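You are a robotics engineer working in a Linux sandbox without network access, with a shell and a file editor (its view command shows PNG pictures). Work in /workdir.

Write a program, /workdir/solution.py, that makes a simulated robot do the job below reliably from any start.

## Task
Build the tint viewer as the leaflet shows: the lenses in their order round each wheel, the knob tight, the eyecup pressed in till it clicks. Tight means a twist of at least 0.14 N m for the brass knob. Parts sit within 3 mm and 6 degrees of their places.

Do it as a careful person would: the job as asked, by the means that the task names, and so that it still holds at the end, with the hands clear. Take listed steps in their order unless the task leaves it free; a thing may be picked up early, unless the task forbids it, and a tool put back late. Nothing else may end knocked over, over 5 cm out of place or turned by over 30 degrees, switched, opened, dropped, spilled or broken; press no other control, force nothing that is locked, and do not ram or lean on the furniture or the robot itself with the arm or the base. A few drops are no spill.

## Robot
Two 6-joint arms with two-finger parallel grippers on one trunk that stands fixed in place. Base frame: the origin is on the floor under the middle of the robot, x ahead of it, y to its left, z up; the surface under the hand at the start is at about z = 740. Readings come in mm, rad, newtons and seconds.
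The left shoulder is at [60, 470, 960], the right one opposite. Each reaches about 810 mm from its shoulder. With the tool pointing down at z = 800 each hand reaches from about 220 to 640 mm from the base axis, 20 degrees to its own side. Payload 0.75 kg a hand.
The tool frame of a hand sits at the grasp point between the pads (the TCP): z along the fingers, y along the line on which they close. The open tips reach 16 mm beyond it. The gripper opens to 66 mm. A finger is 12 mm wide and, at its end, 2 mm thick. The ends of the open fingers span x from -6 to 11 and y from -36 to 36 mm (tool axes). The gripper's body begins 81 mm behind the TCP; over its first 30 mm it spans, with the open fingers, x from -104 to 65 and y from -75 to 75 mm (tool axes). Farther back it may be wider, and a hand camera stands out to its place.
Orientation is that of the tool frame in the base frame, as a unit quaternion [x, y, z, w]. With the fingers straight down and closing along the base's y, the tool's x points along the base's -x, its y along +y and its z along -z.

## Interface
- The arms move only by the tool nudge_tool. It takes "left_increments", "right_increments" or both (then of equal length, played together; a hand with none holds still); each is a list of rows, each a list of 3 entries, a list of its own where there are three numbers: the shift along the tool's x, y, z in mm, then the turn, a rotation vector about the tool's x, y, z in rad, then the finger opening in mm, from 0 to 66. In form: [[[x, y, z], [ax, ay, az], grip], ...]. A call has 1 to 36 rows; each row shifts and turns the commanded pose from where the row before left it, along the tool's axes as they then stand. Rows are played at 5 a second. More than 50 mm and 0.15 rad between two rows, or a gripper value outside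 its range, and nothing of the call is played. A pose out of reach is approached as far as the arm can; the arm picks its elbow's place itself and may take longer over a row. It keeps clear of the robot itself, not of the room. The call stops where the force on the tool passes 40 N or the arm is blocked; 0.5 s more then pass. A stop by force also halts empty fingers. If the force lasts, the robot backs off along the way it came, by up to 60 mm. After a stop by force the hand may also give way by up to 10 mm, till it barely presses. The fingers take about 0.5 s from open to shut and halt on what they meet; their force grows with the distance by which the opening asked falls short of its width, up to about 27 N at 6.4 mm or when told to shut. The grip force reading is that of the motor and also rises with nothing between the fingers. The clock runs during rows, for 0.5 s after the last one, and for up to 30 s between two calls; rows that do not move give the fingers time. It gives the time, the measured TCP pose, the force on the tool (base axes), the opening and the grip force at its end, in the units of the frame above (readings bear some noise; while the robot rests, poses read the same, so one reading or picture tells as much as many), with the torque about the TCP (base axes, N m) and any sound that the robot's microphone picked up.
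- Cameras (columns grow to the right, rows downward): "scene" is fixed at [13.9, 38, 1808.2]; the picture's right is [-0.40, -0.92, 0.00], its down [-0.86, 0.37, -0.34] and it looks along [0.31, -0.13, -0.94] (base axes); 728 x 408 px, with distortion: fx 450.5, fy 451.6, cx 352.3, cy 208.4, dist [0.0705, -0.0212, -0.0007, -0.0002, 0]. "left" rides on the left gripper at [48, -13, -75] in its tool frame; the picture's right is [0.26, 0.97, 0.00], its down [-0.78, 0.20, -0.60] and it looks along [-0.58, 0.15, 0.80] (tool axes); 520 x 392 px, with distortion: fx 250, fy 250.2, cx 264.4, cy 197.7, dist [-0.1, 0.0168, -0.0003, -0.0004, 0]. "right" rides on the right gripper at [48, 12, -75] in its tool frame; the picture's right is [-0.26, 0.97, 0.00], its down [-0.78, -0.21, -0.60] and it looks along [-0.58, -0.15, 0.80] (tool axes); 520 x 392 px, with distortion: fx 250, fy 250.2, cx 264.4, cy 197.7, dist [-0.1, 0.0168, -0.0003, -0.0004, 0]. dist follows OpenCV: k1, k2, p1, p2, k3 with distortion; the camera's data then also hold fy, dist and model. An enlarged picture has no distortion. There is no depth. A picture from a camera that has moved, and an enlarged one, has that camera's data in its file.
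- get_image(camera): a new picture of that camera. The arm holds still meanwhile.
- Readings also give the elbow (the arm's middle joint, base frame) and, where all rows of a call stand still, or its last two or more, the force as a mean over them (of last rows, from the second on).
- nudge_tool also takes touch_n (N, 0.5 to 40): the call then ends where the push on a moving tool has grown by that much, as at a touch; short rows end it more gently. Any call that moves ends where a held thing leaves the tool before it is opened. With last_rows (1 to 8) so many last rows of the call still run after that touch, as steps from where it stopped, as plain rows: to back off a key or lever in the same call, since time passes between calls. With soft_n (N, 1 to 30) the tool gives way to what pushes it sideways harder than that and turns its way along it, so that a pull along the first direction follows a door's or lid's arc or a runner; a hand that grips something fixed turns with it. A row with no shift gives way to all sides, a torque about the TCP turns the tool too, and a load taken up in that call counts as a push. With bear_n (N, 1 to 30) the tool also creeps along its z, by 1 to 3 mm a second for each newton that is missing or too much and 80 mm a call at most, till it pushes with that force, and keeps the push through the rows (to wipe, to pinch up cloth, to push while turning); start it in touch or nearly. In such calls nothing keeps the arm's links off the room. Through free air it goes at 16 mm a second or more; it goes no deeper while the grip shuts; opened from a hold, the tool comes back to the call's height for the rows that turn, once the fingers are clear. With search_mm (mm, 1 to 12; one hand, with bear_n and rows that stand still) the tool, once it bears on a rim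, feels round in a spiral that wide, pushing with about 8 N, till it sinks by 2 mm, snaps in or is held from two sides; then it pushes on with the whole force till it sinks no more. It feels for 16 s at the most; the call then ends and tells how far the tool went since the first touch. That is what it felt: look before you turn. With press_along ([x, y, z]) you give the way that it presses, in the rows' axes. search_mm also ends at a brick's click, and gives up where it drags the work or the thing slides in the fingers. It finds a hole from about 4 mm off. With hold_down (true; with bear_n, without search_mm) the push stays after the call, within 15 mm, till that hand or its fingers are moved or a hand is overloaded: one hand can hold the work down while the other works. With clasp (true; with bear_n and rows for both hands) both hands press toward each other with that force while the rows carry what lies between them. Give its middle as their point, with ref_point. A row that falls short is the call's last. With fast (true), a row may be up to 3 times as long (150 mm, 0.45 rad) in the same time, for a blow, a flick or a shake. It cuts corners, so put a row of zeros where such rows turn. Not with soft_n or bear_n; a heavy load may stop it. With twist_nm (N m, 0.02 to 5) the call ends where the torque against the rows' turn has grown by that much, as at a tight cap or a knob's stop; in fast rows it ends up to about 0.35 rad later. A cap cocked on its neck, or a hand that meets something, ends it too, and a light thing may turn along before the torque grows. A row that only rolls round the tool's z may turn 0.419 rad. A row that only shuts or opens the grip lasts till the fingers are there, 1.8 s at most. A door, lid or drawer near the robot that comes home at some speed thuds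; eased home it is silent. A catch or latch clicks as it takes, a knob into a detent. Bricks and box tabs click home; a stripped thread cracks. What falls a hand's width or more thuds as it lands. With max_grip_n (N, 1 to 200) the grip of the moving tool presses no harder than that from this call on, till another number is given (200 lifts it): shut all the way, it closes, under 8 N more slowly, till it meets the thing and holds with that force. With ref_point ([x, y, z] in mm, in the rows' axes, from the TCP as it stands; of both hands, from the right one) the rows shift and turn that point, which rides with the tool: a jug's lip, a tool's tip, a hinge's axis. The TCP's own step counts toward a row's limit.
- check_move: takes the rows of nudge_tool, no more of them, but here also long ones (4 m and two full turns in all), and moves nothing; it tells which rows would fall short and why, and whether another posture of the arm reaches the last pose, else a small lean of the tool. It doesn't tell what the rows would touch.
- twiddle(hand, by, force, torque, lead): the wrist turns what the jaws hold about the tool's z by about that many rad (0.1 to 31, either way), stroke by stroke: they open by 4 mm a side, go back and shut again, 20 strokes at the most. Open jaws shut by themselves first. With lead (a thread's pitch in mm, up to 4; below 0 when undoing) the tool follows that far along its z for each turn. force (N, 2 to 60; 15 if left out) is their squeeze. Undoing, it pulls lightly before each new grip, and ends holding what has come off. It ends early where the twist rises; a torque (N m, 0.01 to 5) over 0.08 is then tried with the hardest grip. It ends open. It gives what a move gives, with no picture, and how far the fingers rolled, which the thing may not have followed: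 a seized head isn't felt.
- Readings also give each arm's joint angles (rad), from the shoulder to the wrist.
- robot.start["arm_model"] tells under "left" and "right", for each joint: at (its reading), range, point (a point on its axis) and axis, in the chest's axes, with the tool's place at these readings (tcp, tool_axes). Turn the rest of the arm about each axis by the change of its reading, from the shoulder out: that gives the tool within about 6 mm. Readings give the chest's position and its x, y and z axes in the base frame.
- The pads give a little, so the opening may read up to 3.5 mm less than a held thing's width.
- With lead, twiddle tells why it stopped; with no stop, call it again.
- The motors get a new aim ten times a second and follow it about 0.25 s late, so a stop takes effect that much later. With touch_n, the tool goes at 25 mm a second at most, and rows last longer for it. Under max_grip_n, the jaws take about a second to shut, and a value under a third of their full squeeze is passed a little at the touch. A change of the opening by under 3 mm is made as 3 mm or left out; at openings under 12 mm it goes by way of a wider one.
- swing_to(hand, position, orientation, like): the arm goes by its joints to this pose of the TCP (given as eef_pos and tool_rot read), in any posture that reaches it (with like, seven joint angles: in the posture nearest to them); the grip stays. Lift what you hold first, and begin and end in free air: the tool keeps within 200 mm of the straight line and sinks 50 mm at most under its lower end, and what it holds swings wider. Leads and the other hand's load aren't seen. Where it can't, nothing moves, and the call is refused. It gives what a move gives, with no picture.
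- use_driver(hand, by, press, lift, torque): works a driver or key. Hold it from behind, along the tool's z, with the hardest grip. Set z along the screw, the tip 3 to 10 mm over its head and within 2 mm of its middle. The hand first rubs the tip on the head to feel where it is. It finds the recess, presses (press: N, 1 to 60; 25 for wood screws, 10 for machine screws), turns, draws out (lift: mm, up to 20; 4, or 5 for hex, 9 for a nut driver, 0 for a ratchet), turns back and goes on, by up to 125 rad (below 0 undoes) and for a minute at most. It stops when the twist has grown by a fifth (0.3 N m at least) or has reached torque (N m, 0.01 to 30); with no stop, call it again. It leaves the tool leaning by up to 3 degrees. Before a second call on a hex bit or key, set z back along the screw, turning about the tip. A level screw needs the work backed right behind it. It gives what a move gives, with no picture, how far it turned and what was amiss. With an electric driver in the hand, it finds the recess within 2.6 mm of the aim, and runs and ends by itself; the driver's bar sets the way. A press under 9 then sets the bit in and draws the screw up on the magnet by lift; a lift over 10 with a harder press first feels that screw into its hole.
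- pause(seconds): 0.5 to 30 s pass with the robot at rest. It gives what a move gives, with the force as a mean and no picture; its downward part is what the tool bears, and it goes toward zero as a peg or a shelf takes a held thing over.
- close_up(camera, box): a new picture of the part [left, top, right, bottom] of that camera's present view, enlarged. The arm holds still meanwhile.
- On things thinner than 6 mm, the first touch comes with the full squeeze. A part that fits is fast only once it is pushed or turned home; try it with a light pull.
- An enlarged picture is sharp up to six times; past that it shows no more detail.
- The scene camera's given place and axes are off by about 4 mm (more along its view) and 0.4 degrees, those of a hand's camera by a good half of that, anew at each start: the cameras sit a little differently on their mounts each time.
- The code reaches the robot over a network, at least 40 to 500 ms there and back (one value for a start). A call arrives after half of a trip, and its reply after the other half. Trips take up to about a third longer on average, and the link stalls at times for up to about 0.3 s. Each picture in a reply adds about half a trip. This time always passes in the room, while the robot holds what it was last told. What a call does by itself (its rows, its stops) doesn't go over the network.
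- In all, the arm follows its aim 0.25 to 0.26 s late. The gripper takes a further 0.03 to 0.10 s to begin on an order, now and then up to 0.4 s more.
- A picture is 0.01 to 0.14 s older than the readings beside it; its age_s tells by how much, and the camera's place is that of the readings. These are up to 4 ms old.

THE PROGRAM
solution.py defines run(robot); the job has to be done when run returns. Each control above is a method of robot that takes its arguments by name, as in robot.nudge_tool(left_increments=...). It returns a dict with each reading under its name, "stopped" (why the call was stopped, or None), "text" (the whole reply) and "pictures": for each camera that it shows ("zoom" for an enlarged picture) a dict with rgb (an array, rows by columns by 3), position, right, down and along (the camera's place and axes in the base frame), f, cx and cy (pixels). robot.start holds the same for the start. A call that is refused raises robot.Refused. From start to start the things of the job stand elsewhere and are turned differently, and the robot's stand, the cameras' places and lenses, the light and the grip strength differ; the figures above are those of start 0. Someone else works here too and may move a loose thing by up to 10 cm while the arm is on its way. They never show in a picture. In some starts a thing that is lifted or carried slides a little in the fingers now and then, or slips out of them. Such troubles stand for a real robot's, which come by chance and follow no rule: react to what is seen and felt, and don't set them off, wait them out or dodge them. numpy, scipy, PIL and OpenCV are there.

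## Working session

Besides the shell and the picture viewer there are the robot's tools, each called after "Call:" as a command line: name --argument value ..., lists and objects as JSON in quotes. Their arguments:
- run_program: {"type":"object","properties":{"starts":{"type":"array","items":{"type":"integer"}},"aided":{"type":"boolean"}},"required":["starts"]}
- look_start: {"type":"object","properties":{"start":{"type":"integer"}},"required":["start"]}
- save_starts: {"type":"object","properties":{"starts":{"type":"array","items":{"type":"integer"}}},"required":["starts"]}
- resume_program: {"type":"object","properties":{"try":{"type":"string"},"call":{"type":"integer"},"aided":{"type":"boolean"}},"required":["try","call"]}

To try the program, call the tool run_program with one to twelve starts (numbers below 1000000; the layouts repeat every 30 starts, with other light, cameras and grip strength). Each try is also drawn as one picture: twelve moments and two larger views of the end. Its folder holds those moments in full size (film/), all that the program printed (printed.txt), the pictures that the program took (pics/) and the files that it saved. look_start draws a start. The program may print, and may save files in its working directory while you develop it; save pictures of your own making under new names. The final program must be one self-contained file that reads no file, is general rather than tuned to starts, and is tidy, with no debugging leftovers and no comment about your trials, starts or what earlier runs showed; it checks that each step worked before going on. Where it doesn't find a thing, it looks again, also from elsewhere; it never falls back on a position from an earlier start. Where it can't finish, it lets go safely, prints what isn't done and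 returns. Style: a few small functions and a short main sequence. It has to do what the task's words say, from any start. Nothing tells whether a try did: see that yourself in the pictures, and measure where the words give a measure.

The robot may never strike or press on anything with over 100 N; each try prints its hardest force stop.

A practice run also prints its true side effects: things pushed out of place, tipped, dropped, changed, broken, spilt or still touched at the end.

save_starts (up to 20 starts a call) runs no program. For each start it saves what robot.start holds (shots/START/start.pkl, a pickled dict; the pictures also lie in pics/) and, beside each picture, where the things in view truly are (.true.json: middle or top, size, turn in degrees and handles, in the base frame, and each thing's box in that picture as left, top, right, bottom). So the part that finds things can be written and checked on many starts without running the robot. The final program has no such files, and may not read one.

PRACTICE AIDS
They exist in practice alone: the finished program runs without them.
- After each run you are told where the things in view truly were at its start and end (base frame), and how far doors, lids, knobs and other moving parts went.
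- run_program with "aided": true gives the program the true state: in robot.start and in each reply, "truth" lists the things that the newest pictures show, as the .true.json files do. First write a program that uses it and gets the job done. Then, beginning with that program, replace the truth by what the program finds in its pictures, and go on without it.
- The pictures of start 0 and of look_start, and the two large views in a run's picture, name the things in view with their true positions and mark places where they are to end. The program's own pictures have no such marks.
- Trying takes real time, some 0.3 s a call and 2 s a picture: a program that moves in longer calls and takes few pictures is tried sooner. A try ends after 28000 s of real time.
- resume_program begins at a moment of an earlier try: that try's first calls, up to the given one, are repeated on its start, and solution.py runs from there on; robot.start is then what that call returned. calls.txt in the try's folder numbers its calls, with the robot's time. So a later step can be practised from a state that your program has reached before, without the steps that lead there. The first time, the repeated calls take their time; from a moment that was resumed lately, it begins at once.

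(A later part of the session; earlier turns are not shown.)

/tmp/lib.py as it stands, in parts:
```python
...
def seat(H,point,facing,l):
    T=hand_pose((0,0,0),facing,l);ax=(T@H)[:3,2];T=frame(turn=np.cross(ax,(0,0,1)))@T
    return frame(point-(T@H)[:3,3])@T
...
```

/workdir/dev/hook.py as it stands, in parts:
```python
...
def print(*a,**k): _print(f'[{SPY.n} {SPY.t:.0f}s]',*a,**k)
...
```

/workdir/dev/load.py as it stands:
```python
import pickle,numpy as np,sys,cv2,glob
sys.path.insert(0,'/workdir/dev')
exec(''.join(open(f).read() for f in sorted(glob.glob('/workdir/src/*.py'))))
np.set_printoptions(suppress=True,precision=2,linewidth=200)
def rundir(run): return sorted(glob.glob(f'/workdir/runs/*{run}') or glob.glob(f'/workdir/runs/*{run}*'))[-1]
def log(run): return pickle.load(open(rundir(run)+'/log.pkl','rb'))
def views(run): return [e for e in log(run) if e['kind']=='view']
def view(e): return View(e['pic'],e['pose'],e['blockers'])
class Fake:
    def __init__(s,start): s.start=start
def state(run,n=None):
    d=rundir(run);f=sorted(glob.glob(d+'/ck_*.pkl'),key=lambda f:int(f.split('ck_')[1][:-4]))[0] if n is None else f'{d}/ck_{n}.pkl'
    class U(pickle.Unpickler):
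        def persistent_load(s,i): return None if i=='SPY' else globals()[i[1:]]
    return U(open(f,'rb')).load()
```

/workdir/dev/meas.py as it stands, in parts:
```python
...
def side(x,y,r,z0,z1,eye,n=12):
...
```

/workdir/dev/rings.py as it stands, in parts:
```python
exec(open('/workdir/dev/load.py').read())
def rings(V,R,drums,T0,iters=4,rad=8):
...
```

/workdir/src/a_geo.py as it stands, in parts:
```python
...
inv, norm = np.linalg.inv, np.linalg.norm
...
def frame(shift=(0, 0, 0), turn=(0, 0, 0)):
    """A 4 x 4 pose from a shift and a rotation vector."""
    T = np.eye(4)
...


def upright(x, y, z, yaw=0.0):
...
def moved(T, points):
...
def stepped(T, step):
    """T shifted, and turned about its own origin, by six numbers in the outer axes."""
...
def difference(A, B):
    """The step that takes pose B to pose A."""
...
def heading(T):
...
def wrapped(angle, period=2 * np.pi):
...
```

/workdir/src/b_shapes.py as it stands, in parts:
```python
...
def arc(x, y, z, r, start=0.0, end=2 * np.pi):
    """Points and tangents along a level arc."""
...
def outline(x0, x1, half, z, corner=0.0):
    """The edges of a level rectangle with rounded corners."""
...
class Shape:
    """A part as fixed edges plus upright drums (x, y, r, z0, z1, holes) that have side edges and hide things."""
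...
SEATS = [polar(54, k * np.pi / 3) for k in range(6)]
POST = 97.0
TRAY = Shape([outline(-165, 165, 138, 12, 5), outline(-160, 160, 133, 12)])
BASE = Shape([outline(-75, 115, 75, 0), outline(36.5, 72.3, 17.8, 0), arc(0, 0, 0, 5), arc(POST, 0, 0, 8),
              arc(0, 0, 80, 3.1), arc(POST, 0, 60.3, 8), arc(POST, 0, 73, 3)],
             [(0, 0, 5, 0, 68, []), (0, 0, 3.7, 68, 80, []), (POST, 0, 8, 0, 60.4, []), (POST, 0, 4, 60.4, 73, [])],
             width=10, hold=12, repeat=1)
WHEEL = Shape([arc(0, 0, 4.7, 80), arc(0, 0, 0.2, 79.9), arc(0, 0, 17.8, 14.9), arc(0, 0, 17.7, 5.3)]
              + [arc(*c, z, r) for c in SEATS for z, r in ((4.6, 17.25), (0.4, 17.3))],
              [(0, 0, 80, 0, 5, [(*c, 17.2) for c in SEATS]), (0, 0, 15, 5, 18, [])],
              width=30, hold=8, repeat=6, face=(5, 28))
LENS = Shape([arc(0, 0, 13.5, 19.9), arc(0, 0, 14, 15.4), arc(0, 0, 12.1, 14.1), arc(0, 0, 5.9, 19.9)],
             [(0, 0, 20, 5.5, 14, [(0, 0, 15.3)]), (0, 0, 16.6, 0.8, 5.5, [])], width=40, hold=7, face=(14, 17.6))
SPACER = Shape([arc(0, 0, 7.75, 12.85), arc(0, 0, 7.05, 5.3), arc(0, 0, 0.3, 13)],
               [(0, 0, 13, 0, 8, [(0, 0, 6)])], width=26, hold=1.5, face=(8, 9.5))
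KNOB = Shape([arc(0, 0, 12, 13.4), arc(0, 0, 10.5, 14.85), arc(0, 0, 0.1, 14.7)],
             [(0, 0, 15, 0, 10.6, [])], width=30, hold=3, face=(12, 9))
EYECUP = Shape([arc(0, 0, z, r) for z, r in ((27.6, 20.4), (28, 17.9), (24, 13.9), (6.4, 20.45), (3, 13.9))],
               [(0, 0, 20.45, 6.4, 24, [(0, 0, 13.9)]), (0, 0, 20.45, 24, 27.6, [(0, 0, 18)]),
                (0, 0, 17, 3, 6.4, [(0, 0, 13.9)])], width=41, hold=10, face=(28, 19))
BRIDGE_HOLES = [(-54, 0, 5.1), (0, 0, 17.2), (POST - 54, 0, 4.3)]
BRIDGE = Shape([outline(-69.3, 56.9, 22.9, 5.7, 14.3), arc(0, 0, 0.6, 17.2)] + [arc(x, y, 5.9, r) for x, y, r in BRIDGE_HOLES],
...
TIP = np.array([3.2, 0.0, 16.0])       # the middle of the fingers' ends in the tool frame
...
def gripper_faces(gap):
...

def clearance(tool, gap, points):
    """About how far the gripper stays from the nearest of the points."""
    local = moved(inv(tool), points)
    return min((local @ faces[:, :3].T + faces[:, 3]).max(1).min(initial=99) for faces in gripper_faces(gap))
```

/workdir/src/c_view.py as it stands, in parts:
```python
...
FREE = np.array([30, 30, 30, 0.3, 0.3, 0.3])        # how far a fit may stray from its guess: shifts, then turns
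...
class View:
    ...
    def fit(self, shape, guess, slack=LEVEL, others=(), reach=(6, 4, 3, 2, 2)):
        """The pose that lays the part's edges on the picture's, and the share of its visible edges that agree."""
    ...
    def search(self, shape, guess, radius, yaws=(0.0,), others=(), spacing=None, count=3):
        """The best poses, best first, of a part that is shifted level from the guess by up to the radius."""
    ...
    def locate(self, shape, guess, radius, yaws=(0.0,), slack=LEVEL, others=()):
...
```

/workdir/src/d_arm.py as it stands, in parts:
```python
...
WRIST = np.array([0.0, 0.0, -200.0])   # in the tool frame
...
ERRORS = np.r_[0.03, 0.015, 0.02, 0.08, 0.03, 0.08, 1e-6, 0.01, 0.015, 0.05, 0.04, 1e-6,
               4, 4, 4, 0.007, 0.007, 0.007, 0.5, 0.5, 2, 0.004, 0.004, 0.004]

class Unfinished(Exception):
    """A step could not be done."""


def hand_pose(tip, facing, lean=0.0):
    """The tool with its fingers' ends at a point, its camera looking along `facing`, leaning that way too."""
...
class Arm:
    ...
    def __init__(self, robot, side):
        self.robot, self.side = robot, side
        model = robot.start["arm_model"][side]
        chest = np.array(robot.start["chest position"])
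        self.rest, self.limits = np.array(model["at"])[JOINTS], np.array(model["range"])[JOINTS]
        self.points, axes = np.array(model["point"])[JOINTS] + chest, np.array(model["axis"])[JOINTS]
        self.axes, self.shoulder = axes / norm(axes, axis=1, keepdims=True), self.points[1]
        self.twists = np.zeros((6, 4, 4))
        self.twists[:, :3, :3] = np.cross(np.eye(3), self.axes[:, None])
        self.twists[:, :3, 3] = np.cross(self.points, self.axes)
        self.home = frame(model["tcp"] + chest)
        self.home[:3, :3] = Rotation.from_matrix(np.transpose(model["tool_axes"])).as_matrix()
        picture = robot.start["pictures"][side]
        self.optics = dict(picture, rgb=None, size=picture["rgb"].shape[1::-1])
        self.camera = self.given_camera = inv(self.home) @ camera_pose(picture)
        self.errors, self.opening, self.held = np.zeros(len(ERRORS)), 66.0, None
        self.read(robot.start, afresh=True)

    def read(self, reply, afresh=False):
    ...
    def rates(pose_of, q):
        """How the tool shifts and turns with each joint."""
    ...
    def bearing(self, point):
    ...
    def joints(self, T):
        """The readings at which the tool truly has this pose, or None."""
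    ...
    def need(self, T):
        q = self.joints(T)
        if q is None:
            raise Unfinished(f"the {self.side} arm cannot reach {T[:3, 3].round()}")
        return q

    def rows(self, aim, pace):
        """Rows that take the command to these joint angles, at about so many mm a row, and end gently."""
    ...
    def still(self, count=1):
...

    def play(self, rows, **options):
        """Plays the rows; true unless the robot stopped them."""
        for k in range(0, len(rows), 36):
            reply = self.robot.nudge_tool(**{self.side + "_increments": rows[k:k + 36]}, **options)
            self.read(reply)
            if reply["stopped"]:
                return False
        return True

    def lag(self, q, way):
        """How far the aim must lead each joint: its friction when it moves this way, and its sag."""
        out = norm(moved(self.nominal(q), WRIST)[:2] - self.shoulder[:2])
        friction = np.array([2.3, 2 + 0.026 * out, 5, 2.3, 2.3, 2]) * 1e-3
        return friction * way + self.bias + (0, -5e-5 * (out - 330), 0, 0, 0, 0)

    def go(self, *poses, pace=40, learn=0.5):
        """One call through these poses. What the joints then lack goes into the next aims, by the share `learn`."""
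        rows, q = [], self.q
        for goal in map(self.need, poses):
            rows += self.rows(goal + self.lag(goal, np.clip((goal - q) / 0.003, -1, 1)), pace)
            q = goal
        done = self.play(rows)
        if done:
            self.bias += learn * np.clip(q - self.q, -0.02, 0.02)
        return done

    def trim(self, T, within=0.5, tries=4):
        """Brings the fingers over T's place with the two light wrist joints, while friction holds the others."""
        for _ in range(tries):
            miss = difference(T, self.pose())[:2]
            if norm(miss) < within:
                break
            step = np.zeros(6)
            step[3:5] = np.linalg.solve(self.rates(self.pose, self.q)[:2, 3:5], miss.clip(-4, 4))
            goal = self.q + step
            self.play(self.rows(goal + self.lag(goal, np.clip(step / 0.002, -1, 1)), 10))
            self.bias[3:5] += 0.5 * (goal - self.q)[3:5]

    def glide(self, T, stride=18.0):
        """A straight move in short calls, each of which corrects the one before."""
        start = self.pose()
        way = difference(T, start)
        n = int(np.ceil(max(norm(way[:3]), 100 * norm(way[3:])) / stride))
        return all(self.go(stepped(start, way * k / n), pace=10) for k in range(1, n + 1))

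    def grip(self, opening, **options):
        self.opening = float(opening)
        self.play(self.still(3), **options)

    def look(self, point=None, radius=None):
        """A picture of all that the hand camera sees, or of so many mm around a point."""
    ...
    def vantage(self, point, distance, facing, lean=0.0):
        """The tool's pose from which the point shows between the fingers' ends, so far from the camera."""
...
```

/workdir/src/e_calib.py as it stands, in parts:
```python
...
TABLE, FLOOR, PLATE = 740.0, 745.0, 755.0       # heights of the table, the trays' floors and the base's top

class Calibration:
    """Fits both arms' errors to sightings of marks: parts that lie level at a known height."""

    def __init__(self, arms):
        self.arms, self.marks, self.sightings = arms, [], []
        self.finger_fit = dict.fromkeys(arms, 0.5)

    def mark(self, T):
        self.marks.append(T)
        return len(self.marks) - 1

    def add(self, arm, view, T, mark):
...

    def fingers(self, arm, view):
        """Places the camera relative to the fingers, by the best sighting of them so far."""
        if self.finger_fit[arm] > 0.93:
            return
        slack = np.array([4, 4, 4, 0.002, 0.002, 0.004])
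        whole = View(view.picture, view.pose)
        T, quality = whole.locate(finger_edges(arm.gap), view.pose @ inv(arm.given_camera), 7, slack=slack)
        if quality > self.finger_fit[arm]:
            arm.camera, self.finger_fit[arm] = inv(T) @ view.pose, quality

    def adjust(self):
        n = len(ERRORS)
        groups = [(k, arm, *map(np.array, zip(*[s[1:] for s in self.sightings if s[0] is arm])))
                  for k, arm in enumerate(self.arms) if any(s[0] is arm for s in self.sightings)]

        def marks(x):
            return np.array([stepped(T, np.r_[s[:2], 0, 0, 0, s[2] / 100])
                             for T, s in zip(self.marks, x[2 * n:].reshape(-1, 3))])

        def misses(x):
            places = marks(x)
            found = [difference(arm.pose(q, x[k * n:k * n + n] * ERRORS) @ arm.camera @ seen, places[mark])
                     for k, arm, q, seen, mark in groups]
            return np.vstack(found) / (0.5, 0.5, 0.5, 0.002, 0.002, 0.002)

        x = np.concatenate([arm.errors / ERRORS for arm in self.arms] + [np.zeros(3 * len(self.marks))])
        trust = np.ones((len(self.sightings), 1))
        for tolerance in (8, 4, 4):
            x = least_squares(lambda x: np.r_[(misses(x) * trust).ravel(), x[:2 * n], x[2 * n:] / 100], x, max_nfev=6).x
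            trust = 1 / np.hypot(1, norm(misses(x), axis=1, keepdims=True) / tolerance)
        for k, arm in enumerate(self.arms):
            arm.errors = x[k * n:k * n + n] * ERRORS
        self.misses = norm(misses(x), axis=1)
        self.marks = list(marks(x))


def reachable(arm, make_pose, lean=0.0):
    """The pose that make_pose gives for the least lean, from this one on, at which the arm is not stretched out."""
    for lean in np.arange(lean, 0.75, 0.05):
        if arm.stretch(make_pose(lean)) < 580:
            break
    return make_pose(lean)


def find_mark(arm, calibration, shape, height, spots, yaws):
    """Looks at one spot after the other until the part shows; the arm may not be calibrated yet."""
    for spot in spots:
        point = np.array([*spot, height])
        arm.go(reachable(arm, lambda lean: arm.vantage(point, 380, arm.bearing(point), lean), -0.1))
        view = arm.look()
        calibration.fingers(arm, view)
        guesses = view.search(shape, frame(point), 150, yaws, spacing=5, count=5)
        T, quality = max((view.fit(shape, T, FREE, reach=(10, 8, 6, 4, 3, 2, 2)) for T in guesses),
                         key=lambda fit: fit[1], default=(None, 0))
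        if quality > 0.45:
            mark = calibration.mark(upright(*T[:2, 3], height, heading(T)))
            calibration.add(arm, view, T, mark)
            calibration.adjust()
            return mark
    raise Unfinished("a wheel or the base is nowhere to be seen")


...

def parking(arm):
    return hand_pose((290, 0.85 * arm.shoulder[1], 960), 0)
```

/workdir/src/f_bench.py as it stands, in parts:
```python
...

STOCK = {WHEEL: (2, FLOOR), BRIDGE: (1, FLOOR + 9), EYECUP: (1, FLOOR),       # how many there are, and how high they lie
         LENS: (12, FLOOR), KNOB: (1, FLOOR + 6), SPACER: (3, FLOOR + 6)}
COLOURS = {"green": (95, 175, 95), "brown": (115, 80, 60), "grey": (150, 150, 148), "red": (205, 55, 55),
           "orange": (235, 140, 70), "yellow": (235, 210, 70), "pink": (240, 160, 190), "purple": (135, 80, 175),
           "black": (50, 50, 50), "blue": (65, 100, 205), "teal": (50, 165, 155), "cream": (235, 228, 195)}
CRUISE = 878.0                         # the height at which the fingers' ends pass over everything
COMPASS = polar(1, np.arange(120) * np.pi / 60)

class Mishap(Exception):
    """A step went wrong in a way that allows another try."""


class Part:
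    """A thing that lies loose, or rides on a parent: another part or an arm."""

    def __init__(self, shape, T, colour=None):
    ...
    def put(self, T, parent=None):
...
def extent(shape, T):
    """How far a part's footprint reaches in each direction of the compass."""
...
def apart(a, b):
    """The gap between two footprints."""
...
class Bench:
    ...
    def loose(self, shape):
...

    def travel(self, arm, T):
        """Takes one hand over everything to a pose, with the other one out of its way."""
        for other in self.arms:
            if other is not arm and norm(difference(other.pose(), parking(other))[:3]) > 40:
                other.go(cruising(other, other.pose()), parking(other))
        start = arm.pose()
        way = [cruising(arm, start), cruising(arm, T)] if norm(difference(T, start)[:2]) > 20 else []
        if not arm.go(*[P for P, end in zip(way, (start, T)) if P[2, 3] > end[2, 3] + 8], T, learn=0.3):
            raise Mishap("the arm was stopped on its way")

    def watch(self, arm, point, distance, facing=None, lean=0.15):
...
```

```bash
cd /workdir && python3 - <<'E'
p='/workdir/src/b_shapes.py';s=open(p).read()
a=s.index('BRIDGE_HOLES = ');b=s.index('TIP = ')
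s=s[:a]+'''BRIDGE_HOLES = [(-54, 0, 5.45), (0, 0, 17.3), (POST - 54, 0, 4.4)]
BRIDGE = Shape([outline(-69.5, 56.7, 22.8, z, 14) for z in (0.45, 5.8)] + [arc(0, 0, 0.85, 17.3)]
               + [arc(x, y, 6.1, r) for x, y, r in BRIDGE_HOLES],
               [(x, y, 14, 0, 6, BRIDGE_HOLES) for x in np.linspace(-55.5, 42.7, 9) for y in (-8.8, 8.8)],
               width=46, hold=0, repeat=1, face=(6, 20), sides=False)

'''+s[b:]
s=s.replace("width=26, hold=1.5","width=26, hold=2")
a=s.index('def clearance(')
s=s[:a]+'''def clearance(tool, gap, points):
    """About how far the gripper stays from the nearest of the points."""
    local = moved(inv(tool), points)
    local = local[(local[:, 2] < 26) & (abs(local[:, 0]) < 115) & (abs(local[:, 1]) < 100)]
    return min((local @ faces[:, :3].T + faces[:, 3]).max(1).min(initial=9) for faces in gripper_faces(gap))
'''
open(p,'w').write(s)

p='/workdir/src/c_view.py';s=open(p).read()
s+='''
    def spot(self, shape, guess, radius, others=()):
        """Locates a big part that may lie far off, turned any way, in a picture whose camera is roughly known."""
        guesses = self.search(shape, guess, radius, shape.yaws, others, spacing=5, count=5)
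        fits = [self.fit(shape, T, FREE, others, reach=(10, 8, 6, 4, 3, 2, 2)) for T in guesses]
        return max(fits, key=lambda fit: fit[1], default=(guess, 0.0))
'''
open(p,'w').write(s)

p='/workdir/src/d_arm.py';s=open(p).read()
a=s.index('    def trim(');b=s.index('    def glide(')
s=s[:a]+'''    def trim(self, T, within=0.5, tries=4):
        """Brings the fingers over T's place with the light wrist joints, while friction holds the others."""
        for _ in range(tries):
            miss = difference(T, self.pose())[[0, 1, 5]]
            if norm(miss * (1, 1, 40)) < within:
                break
            step = np.zeros(6)
            step[3:] = np.linalg.solve(self.rates(self.pose, self.q)[[0, 1, 5], 3:], miss.clip(-4, 4))
            goal = self.q + step
            self.play(self.rows(goal + self.lag(goal, np.clip(step / 0.002, -1, 1)), 10))
            self.bias[3:] += 0.5 * (goal - self.q)[3:]

'''+s[b:]
s=s.replace('''class Unfinished(Exception):
    """A step could not be done."""
''','''class Mishap(Exception):
    """Something went wrong, and may be tried again."""


class Unfinished(Exception):
    """The job cannot go on."""
''')
s=s.replace('raise Unfinished(f"the {self.side} arm cannot reach {T[:3, 3].round()}")','raise Mishap(f"the {self.side} arm cannot reach {T[:3, 3].round()}")')
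a=s.index('    def play(');b=s.index('    def lag(')
s=s[:a]+'''    def play(self, rows, **options):
        for k in range(0, len(rows), 36):
            reply = self.robot.nudge_tool(**{self.side + "_increments": rows[k:k + 36]}, **options)
            self.read(reply)
            if reply["stopped"]:
                raise Mishap(f"the {self.side} arm stopped: {reply['stopped']}")
        return reply

'''+s[b:]
s=s.replace('''        done = self.play(rows)
        if done:
            self.bias += learn * np.clip(q - self.q, -0.02, 0.02)
        return done
''','''        reply = self.play(rows)
        self.bias += learn * np.clip(q - self.q, -0.02, 0.02)
        return reply
''')
s=s.replace('''        return all(self.go(stepped(start, way * k / n), pace=10) for k in range(1, n + 1))
''','''        for k in range(1, n + 1):
            self.go(stepped(start, way * k / n), pace=10)
''')
s=s.replace('''    def grip(self, opening, **options):
        self.opening = float(opening)
        self.play(self.still(3), **options)
''','''    def grip(self, opening):
        self.opening = float(opening)
        self.play(self.still(3))
''')
s=s.replace("self.errors, self.opening, self.held = np.zeros(len(ERRORS)), 66.0, None","self.errors, self.opening = np.zeros(len(ERRORS)), 66.0")
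open(p,'w').write(s)

p='/workdir/src/e_calib.py';s=open(p).read()
a=s.index('    def mark(self');b=s.index('    def fingers(')
s=s[:a]+'''    def add(self, arm, view, T, height, mark=None):
        """Takes in a sighting and gives its mark: a new one if there was none, or if the part must have been moved."""
        seen = (arm, arm.q, inv(view.pose) @ T)
        if mark is not None:
            self.sightings.append((*seen, mark))
            if self.adjust()[-1] < 15:
                return mark
            self.sightings.pop()
        self.marks.append(upright(*T[:2, 3], height, heading(T)))
        self.sightings.append((*seen, len(self.marks) - 1))
        self.adjust()
        return len(self.marks) - 1

'''+s[b:]
a=s.index('    def adjust(self');b=s.index('def reachable(')
s=s[:a]+'''    def adjust(self):
        """Fits errors and marks anew; gives by how many standard errors each sighting then misses."""
        n = len(ERRORS)
        arms, q, seen, mark = map(np.array, zip(*self.sightings))

        def marks(x):
            return np.array([stepped(T, np.r_[s[:2], 0, 0, 0, s[2] / 100])
                             for T, s in zip(self.marks, x[2 * n:].reshape(-1, 3))])

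        def misses(x):
            cameras = np.zeros((len(q), 4, 4))
            for arm, errors in zip(self.arms, x[:2 * n].reshape(2, n) * ERRORS):
                cameras[arms == arm] = arm.pose(q[arms == arm], errors) @ arm.camera
            return difference(cameras @ seen, marks(x)[mark]) / (0.5, 0.5, 0.5, 0.002, 0.002, 0.002)

        x = np.concatenate([arm.errors / ERRORS for arm in self.arms] + [np.zeros(3 * len(self.marks))])
        trust = np.ones((len(q), 1))
        for tolerance in (8, 4, 4):
            x = least_squares(lambda x: np.r_[(misses(x) * trust).ravel(), x[:2 * n], x[2 * n:] / 100], x, max_nfev=6).x
            miss = norm(misses(x), axis=1)
            trust = 1 / np.hypot(1, miss[:, None] / tolerance)
        for arm, errors in zip(self.arms, x[:2 * n].reshape(2, n) * ERRORS):
            arm.errors = errors
        self.marks = list(marks(x))
        return miss


'''+s[b:]
a=s.index('def find_mark(');b=s.index('def parking(')
s=s[:a]+'''def find_mark(arm, calibration, shape, height, spots):
    """Looks at one spot after the other until the part shows; the arm may not be calibrated yet."""
    for spot in spots:
        point = np.array([*spot, height])
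        arm.go(reachable(arm, lambda lean: arm.vantage(point, 380, arm.bearing(point), lean), -0.1))
        view = arm.look()
        calibration.fingers(arm, view)
        T, quality = view.spot(shape, frame(point), 150)
        if quality > 0.45:
            return calibration.add(arm, view, T, height)
    raise Unfinished("a wheel or the base is nowhere to be seen")


def circle_mark(arm, calibration, shape, mark, views):
    """Sights a mark from several (distance, turn, lean), and follows it if someone moves it."""
    for distance, turn, lean in views:
        known = calibration.marks[mark]
        point = moved(known, (20 if shape is BASE else 0, 0, 0))
        T = reachable(arm, lambda lean: arm.vantage(point, distance, arm.bearing(point) + turn, lean), lean)
        if arm.joints(T) is not None:
            arm.go(T)
            view = arm.look()
            calibration.fingers(arm, view)
            T, quality = view.locate(shape, known, 30, (-0.06, 0, 0.06), FREE)
            if quality > 0.45:
                mark = calibration.add(arm, view, T, known[2, 3], mark)
            else:
                mark = find_mark(arm, calibration, shape, known[2, 3], point[:2] + AROUND)
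    return mark


def calibrate(arms):
    """Calibrates both arms on the wheels and the base; gives the poses of the base and of the wheels."""
    calibration, base, wheels = Calibration(arms), None, []
    for arm in arms:
        arm.go(parking(arm))
    for arm in arms:
        y = 310 * np.sign(arm.shoulder[1])
        wheel = find_mark(arm, calibration, WHEEL, FLOOR, (520, y) + AROUND)
        views = [(290, 1.3, 0), (230, 0.4, 0.35), (230, -0.4, -0.2), (290, -1.3, 0)]
        wheels.append(circle_mark(arm, calibration, WHEEL, wheel, views))
        if base is None:
            base = find_mark(arm, calibration, BASE, PLATE, calibration.marks[wheel][:2, 3] - (60, y) + AROUND)
        base = circle_mark(arm, calibration, BASE, base, [(300, 0.5, 0), (260, -0.5, 0.3)])
        arm.go(parking(arm))
    return calibration, calibration.marks[base], [calibration.marks[k] for k in wheels]


'''+s[b:]
s=s.replace('''

class Calibration:''','''
AROUND = np.array([(0, 0), (-110, 0), (0, 110), (0, -110), (100, 0)])


class Calibration:''',1)
open(p,'w').write(s)

p='/workdir/src/f_bench.py';s=open(p).read()
a=s.index('COLOURS = ');b=s.index('CRUISE = ')
s=s[:a]+'''COLOURS = {"green": (97, 183, 98), "brown": (153, 105, 76), "grey": (185, 177, 165), "red": (245, 86, 81),
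           "orange": (240, 159, 91), "yellow": (250, 245, 125), "pink": (253, 200, 222), "purple": (152, 99, 188),
           "black": (86, 80, 72), "blue": (82, 115, 205), "teal": (73, 200, 180), "cream": (238, 236, 220)}
'''+s[b:]
s=s.replace('''class Mishap(Exception):
    """A step went wrong in a way that allows another try."""


''','')
s=s.replace("BRIDGE: (1, FLOOR + 9)","BRIDGE: (1, FLOOR + 10)")
s=s.replace('''        if not arm.go(*[P for P, end in zip(way, (start, T)) if P[2, 3] > end[2, 3] + 8], T, learn=0.3):
            raise Mishap("the arm was stopped on its way")
''','''        arm.go(*[P for P, end in zip(way, (start, T)) if P[2, 3] > end[2, 3] + 8], T, learn=0.3)
''')
open(p,'w').write(s)
E
cat > src/g_plan.py <<'E'


# ---------------------------------------------------------------- planning

LEANS = np.r_[0, 0.07, 0.14, 0.21, 0.3, 0.4, 0.5, 0.6, 0.7]
STOPOVER = 3.0                         # the cost of setting a part down on the way, in the units of `efforts`


class Seat:
    """A place for a part: a pose on an anchor (or on the table), and how deep the part sinks in there."""

    def __init__(self, anchor, local, depth=0.0):
        self.anchor, self.local, self.depth = anchor, local, depth

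    pose = Part.pose
    parent = property(lambda self: self.anchor)


def turns(shape):
    """The turns about its own axis that a part may have in the fingers."""
    return np.array([upright(0, 0, 0, yaw) for yaw in np.arange(0, 2 * np.pi, np.pi if shape is BRIDGE else np.pi / 12)])


def grips(shape):
    """The ways to hold a part, as tool poses in its frame: a row for each place and lean, a column for each turn."""
    places = (-6, -42, 30) if shape is BRIDGE else (-TIP[0],) if shape is KNOB else (0,)
    return np.array([turns(shape) @ hand_pose((x, 0, shape.hold + 5 * np.sin(lean)), 0, lean)
                     for x in places for lean in LEANS])


def efforts(bench, part, T, holds, rise):
    """For each arm and hold, how awkward it is to hold the part at T and up to `rise` above it."""
    points, tools = bench.obstacles(part, T), T @ holds
    wrists, tips = (tools[..., :3, :3] @ v + tools[..., :3, 3] for v in (WRIST, TIP))
    lean, facing = np.arccos(-tools[..., 2, 2].clip(-1, 1)), np.arctan2(-tools[..., 0, 1], tools[..., 1, 1])
    costs = []
    for arm in bench.arms:
        out = wrists - arm.shoulder
        stretch = np.maximum(norm(out, axis=-1), norm(out + (0, 0, rise), axis=-1))
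        roll = abs(wrapped(facing - np.arctan2(out[..., 1], out[..., 0])))
        cost = 5 * lean + 0.4 * roll + np.maximum(stretch - 560, 0) / 30 + norm(tips - T[:3, 3], axis=-1) / 30
        costs.append(np.where((stretch < 588) & (norm(out, axis=-1) > 220) & (roll < 2.7), cost, np.inf))
    costs = np.array(costs)
    for row, column in zip(*np.nonzero(np.isfinite(costs).any(0))):
        room = clearance(tools[row, column], part.shape.width + 12, points)
        costs[:, row, column] += max(5 - room, 0) ** 2 / 4
    return costs


def leg(shape, taking, leaving):
    """The cheapest way from one place to another in one grip: its cost, and (arm, row, column there, column here)."""
    n = taking.shape[-1]
    alike = (np.arange(n)[:, None] - np.arange(n)) * shape.repeat % n == 0
    total = np.where(alike, taking[..., None] + leaving[..., None, :], np.inf)
    choice = np.unravel_index(total.argmin(), total.shape)
    return total[choice], choice


def free_spots(bench, part):
    """Seats on the table and in the trays where a part can be set down."""
    taken = [extent(*thing) for thing in bench.things(part)]
    trays = np.array([extent(TRAY, T) for T in bench.trays])
    front = min(T[0, 3] for T in bench.trays) - 165
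    yaws = np.arange(0, 2 * np.pi, np.pi / 4) if part.shape is BRIDGE else [0.0]
    for x, y, yaw in itertools.product(front + np.arange(35, 260, 35), np.arange(-350, 351, 35), yaws):
        own = extent(part.shape, upright(x, y, 0, yaw))
        if min(apart(own, other) for other in taken) > 12:
            if (trays - own).min(1).max() > 14:
                yield Seat(None, upright(x, y, FLOOR, yaw))
            elif (trays.max(0) - own).min() > 0 and min(apart(own, tray) for tray in trays) > 8:
                yield Seat(None, upright(x, y, TABLE, yaw))


def route(bench, part, seat):
    """How a part best gets on toward its seat: the arm, its hold, and where it goes next, turned for that hold."""
    def arriving(holds):
        costs = efforts(bench, part, seat.pose(), holds, seat.depth + 20)
        return np.where(abs(holds[..., 0, 2]) + abs(holds[..., 1, 2]) > 0.06, np.inf, costs) if part.shape is KNOB else costs

    shape = part.shape
    holds = fresh = grips(shape)
    if part.parent in bench.arms:
        holds = (turns(shape) @ inv(part.local))[None]
        taking = np.full((2, *holds.shape[:2]), np.inf)
        taking[bench.arms.index(part.parent), 0, 0] = 0
    else:
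        taking = efforts(bench, part, part.pose(), holds, 55)
    best, choice, stop = *leg(shape, taking, arriving(holds)), seat
    if best > 7:
        onward = arriving(fresh)
        for spot in free_spots(bench, part):
            there = efforts(bench, part, spot.pose(), fresh, 55)
            cost, first = leg(shape, taking, there if holds is fresh else efforts(bench, part, spot.pose(), holds, 55))
            cost += STOPOVER + leg(shape, there, onward)[0]
            if cost < best:
                best, choice, stop = cost, first, spot
    if best > 60:
        raise Mishap("neither arm can get it to its place")
    arm, row, start, end = choice
    turn = holds[row, end] @ inv(holds[row, start])
    return bench.arms[arm], holds[row, start], Seat(stop.anchor, stop.local @ turn, stop.depth)


def work_place(bench):
    """The shift along the table that brings the base best within both arms' reach."""
    T = bench.base.pose()
    shifts = np.array(list(itertools.product(np.arange(-200, 41, 5.0), np.arange(-130, 131, 5.0))))
    own, along = extent(BASE, T), shifts @ COMPASS
    trays = [extent(TRAY, tray) for tray in bench.trays]
    allowed = (np.maximum(*trays) - own - along).min(1) > min(-15, (np.maximum(*trays) - own).min() - 1)
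    for other in trays + [extent(*thing) for thing in bench.things(bench.base)]:
        allowed &= apart(own + np.maximum(along, 0), other) > min(10, apart(own, other) - 1)
    near, far = np.sort([norm(T[:2, 3] + shifts - arm.shoulder[:2], axis=1) for arm in bench.arms], 0)
    cost = np.maximum(far, 560) + 3 * np.maximum(near - 550, 0) + 0.2 * norm(shifts, axis=1)
    return shifts[np.where(allowed, cost, np.inf).argmin()]
E
cat >> src/f_bench.py <<'E'
E
python3 - <<'E'
p='/workdir/src/f_bench.py';s=open(p).read()
s=s.replace('''    def travel(self''','''    def obstacles(self, part, T):
        """Points on all that stands near a pose and might be in the way of fingers that hold the part there."""
        own = part.shape.skin[part.shape.skin[:, 2] > 40]
        things = self.things(part) + [(TRAY, tray) for tray in self.trays]
        points = np.vstack([moved(T, own)] + [moved(pose, shape.skin) for shape, pose in things])
        return points[(norm(points[:, :2] - T[:2, 3], axis=1) < 220) & (points[:, 2] > T[2, 3] - 6)]

    def travel(self''')
open(p,'w').write(s)
E
cat > /tmp/p.py <<'E'
exec(open('/workdir/dev/load.py').read())
import time
LOWER=("green","brown","grey","red","orange","yellow");UPPER=("pink","purple","black","blue","teal","cream")
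for s in sys.argv[1:]:
    b=state(f'018_start{s}');b.parts=[Part(p.shape,p.local,p.colour) for p in b.parts];b.base=b.parts[0]
    if s=='13':b.base.local=upright(388,42,755,heading(b.base.local))
    d=work_place(b);b.base.local=upright(*d,0)@b.base.local
    print('START',s,'shift',d,'dist',[round(norm(b.base.local[:2,3]-a.shoulder[:2])) for a in b.arms],round(np.degrees(heading(b.base.local))))
    def go(name,p,seat):
        out=name
        for k in range(3):
            t=time.time();arm,hold,stop=route(b,p,seat);T=p.pose()@hold;U=stop.pose()@hold
            f=lambda T:round(np.degrees(np.arctan2(-T[0,1],T[1,1])))
            out+=f' | {arm.side[0]} lean {np.arccos(-hold[2,2]):.2f} f {f(T)}>{f(U)} room {clearance(T,p.shape.width+12,b.obstacles(p,p.pose())):.0f},{clearance(U,p.shape.width+12,b.obstacles(p,stop.pose())):.0f} {time.time()-t:.1f}s'
            p.put(stop.pose(),stop.anchor)
            if stop.anchor:break
            out+=str(stop.local[:3,3].round())
        print(out);p.local=seat.local;return p
    P=b.loose(LENS);names=list(COLOURS);C=np.array([[norm(p.colour-np.log(np.array(COLOURS[n])+8.)) for n in names] for p in P])
    lens={names[j]:P[i] for i,j in zip(*linear_sum_assignment(C))}
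    z=1
    for cols in(LOWER,UPPER):
        go('spacer',b.loose(SPACER)[0],Seat(b.base,upright(0,0,z),80-z));z+=8
        w=go('wheel',b.loose(WHEEL)[0],Seat(b.base,upright(0,0,z),80-z));z+=18
        for c,xy in zip(cols,SEATS):go(c,lens[c],Seat(w,upright(*xy,0),6))
    go('spacer',b.loose(SPACER)[0],Seat(b.base,upright(0,0,z),80-z));z+=8
    br=go('bridge',b.loose(BRIDGE)[0],Seat(b.base,upright(54,0,z),80-z))
    go('knob',b.loose(KNOB)[0],Seat(br,upright(-54,0,6),12));go('eyecup',b.loose(EYECUP)[0],Seat(br,upright(0,0,0),7))
E
python3 /tmp/p.py 18 1
```

```text
START 18 shift [-75.  10.] dist [673, 504] 8
spacer | r lean 0.30 f 45>53 room 9,9 0.1s
wheel | l lean 0.50 f -15>-67 room 9,7 0.1s
green | r lean 0.60 f 60>23 room 7,5 1.4s
brown | l lean 0.40 f -45>-97 room 9,6 0.2s
grey | r lean 0.00 f 0>-37 room 5,6 0.2s
red | r lean 0.00 f 0>23 room 9,6 0.2s
orange | l lean 0.00 f -45>-45 room 6,9 1.7s[445.  35. 745.] | r lean 0.30 f 45>53 room 6,6 0.2s
yellow | r lean 0.00 f 15>113 room 9,3 0.2s
spacer | r lean 0.00 f 30>53 room 9,3 0.1s
wheel | r lean 0.00 f 0>68 room 9,7 0.0s
pink | r lean 0.00 f 30>38 room 9,6 0.1s
purple | r lean 0.00 f 0>83 room 9,6 0.1s
black | l lean 0.21 f -45>-52 room 9,7 0.1s
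blue | l lean 0.50 f -45>-22 room 5,3 2.0s
teal | r lean 0.00 f -75>83 room 5,6 0.1s
cream | l lean 0.00 f -30>-45 room 9,9 2.0s[445.  35. 745.] | r lean 0.30 f 45>-7 room 6,4 0.3s
spacer | r lean 0.14 f 60>53 room 7,3 0.2s
bridge | l lean 0.70 f 0>45 room 4,9 1.6s[445. 140. 745.] | r lean 0.70 f 45>8 room 9,9 1.6s
knob | r lean 0.00 f 15>53 room 9,2 0.1s
eyecup | r lean 0.00 f 15>38 room 9,3 0.1s
START 1 shift [-85.   0.] dist [615, 550] 171
spacer | l lean 0.21 f -45>-54 room 9,9 0.1s
wheel | l lean 0.21 f -45>-54 room 9,7 0.1s
green | l lean 0.00 f -45>-24 room 9,6 0.2s
brown | l lean 0.30 f -30>-24 room 9,1 1.7s
grey | r lean 0.00 f 15>111 room 4,5 0.2s
red | r lean 0.00 f 15>21 room 9,6 0.2s
orange | l lean 0.21 f -60>-114 room 6,6 0.1s
yellow | r lean 0.00 f 30>66 room 9,3 0.2s
spacer | l lean 0.21 f -45>-54 room 9,3 0.2s
wheel | r lean 0.00 f 15>66 room 9,7 0.1s
pink | r lean 0.00 f 30>6 room 9,6 0.2s
purple | r lean 0.00 f 30>51 room 9,5 0.1s
black | l lean 0.50 f -45>-54 room 7,5 0.1s
blue | l lean 0.40 f -60>-39 room 7,3 2.7s
teal | r lean 0.14 f 0>66 room 5,5 0.1s
cream | l lean 0.00 f -30>-69 room 9,5 0.2s
spacer | r lean 0.00 f 45>51 room 9,3 0.1s
bridge | l lean 0.00 f 179>-45 room 5,9 2.1s[398. 175. 745.] | l lean 0.07 f -45>-9 room 9,9 0.0s
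knob | r lean 0.00 f 30>51 room 9,2 0.1s
eyecup | r lean 0.00 f 30>51 room 9,3 0.1s
```

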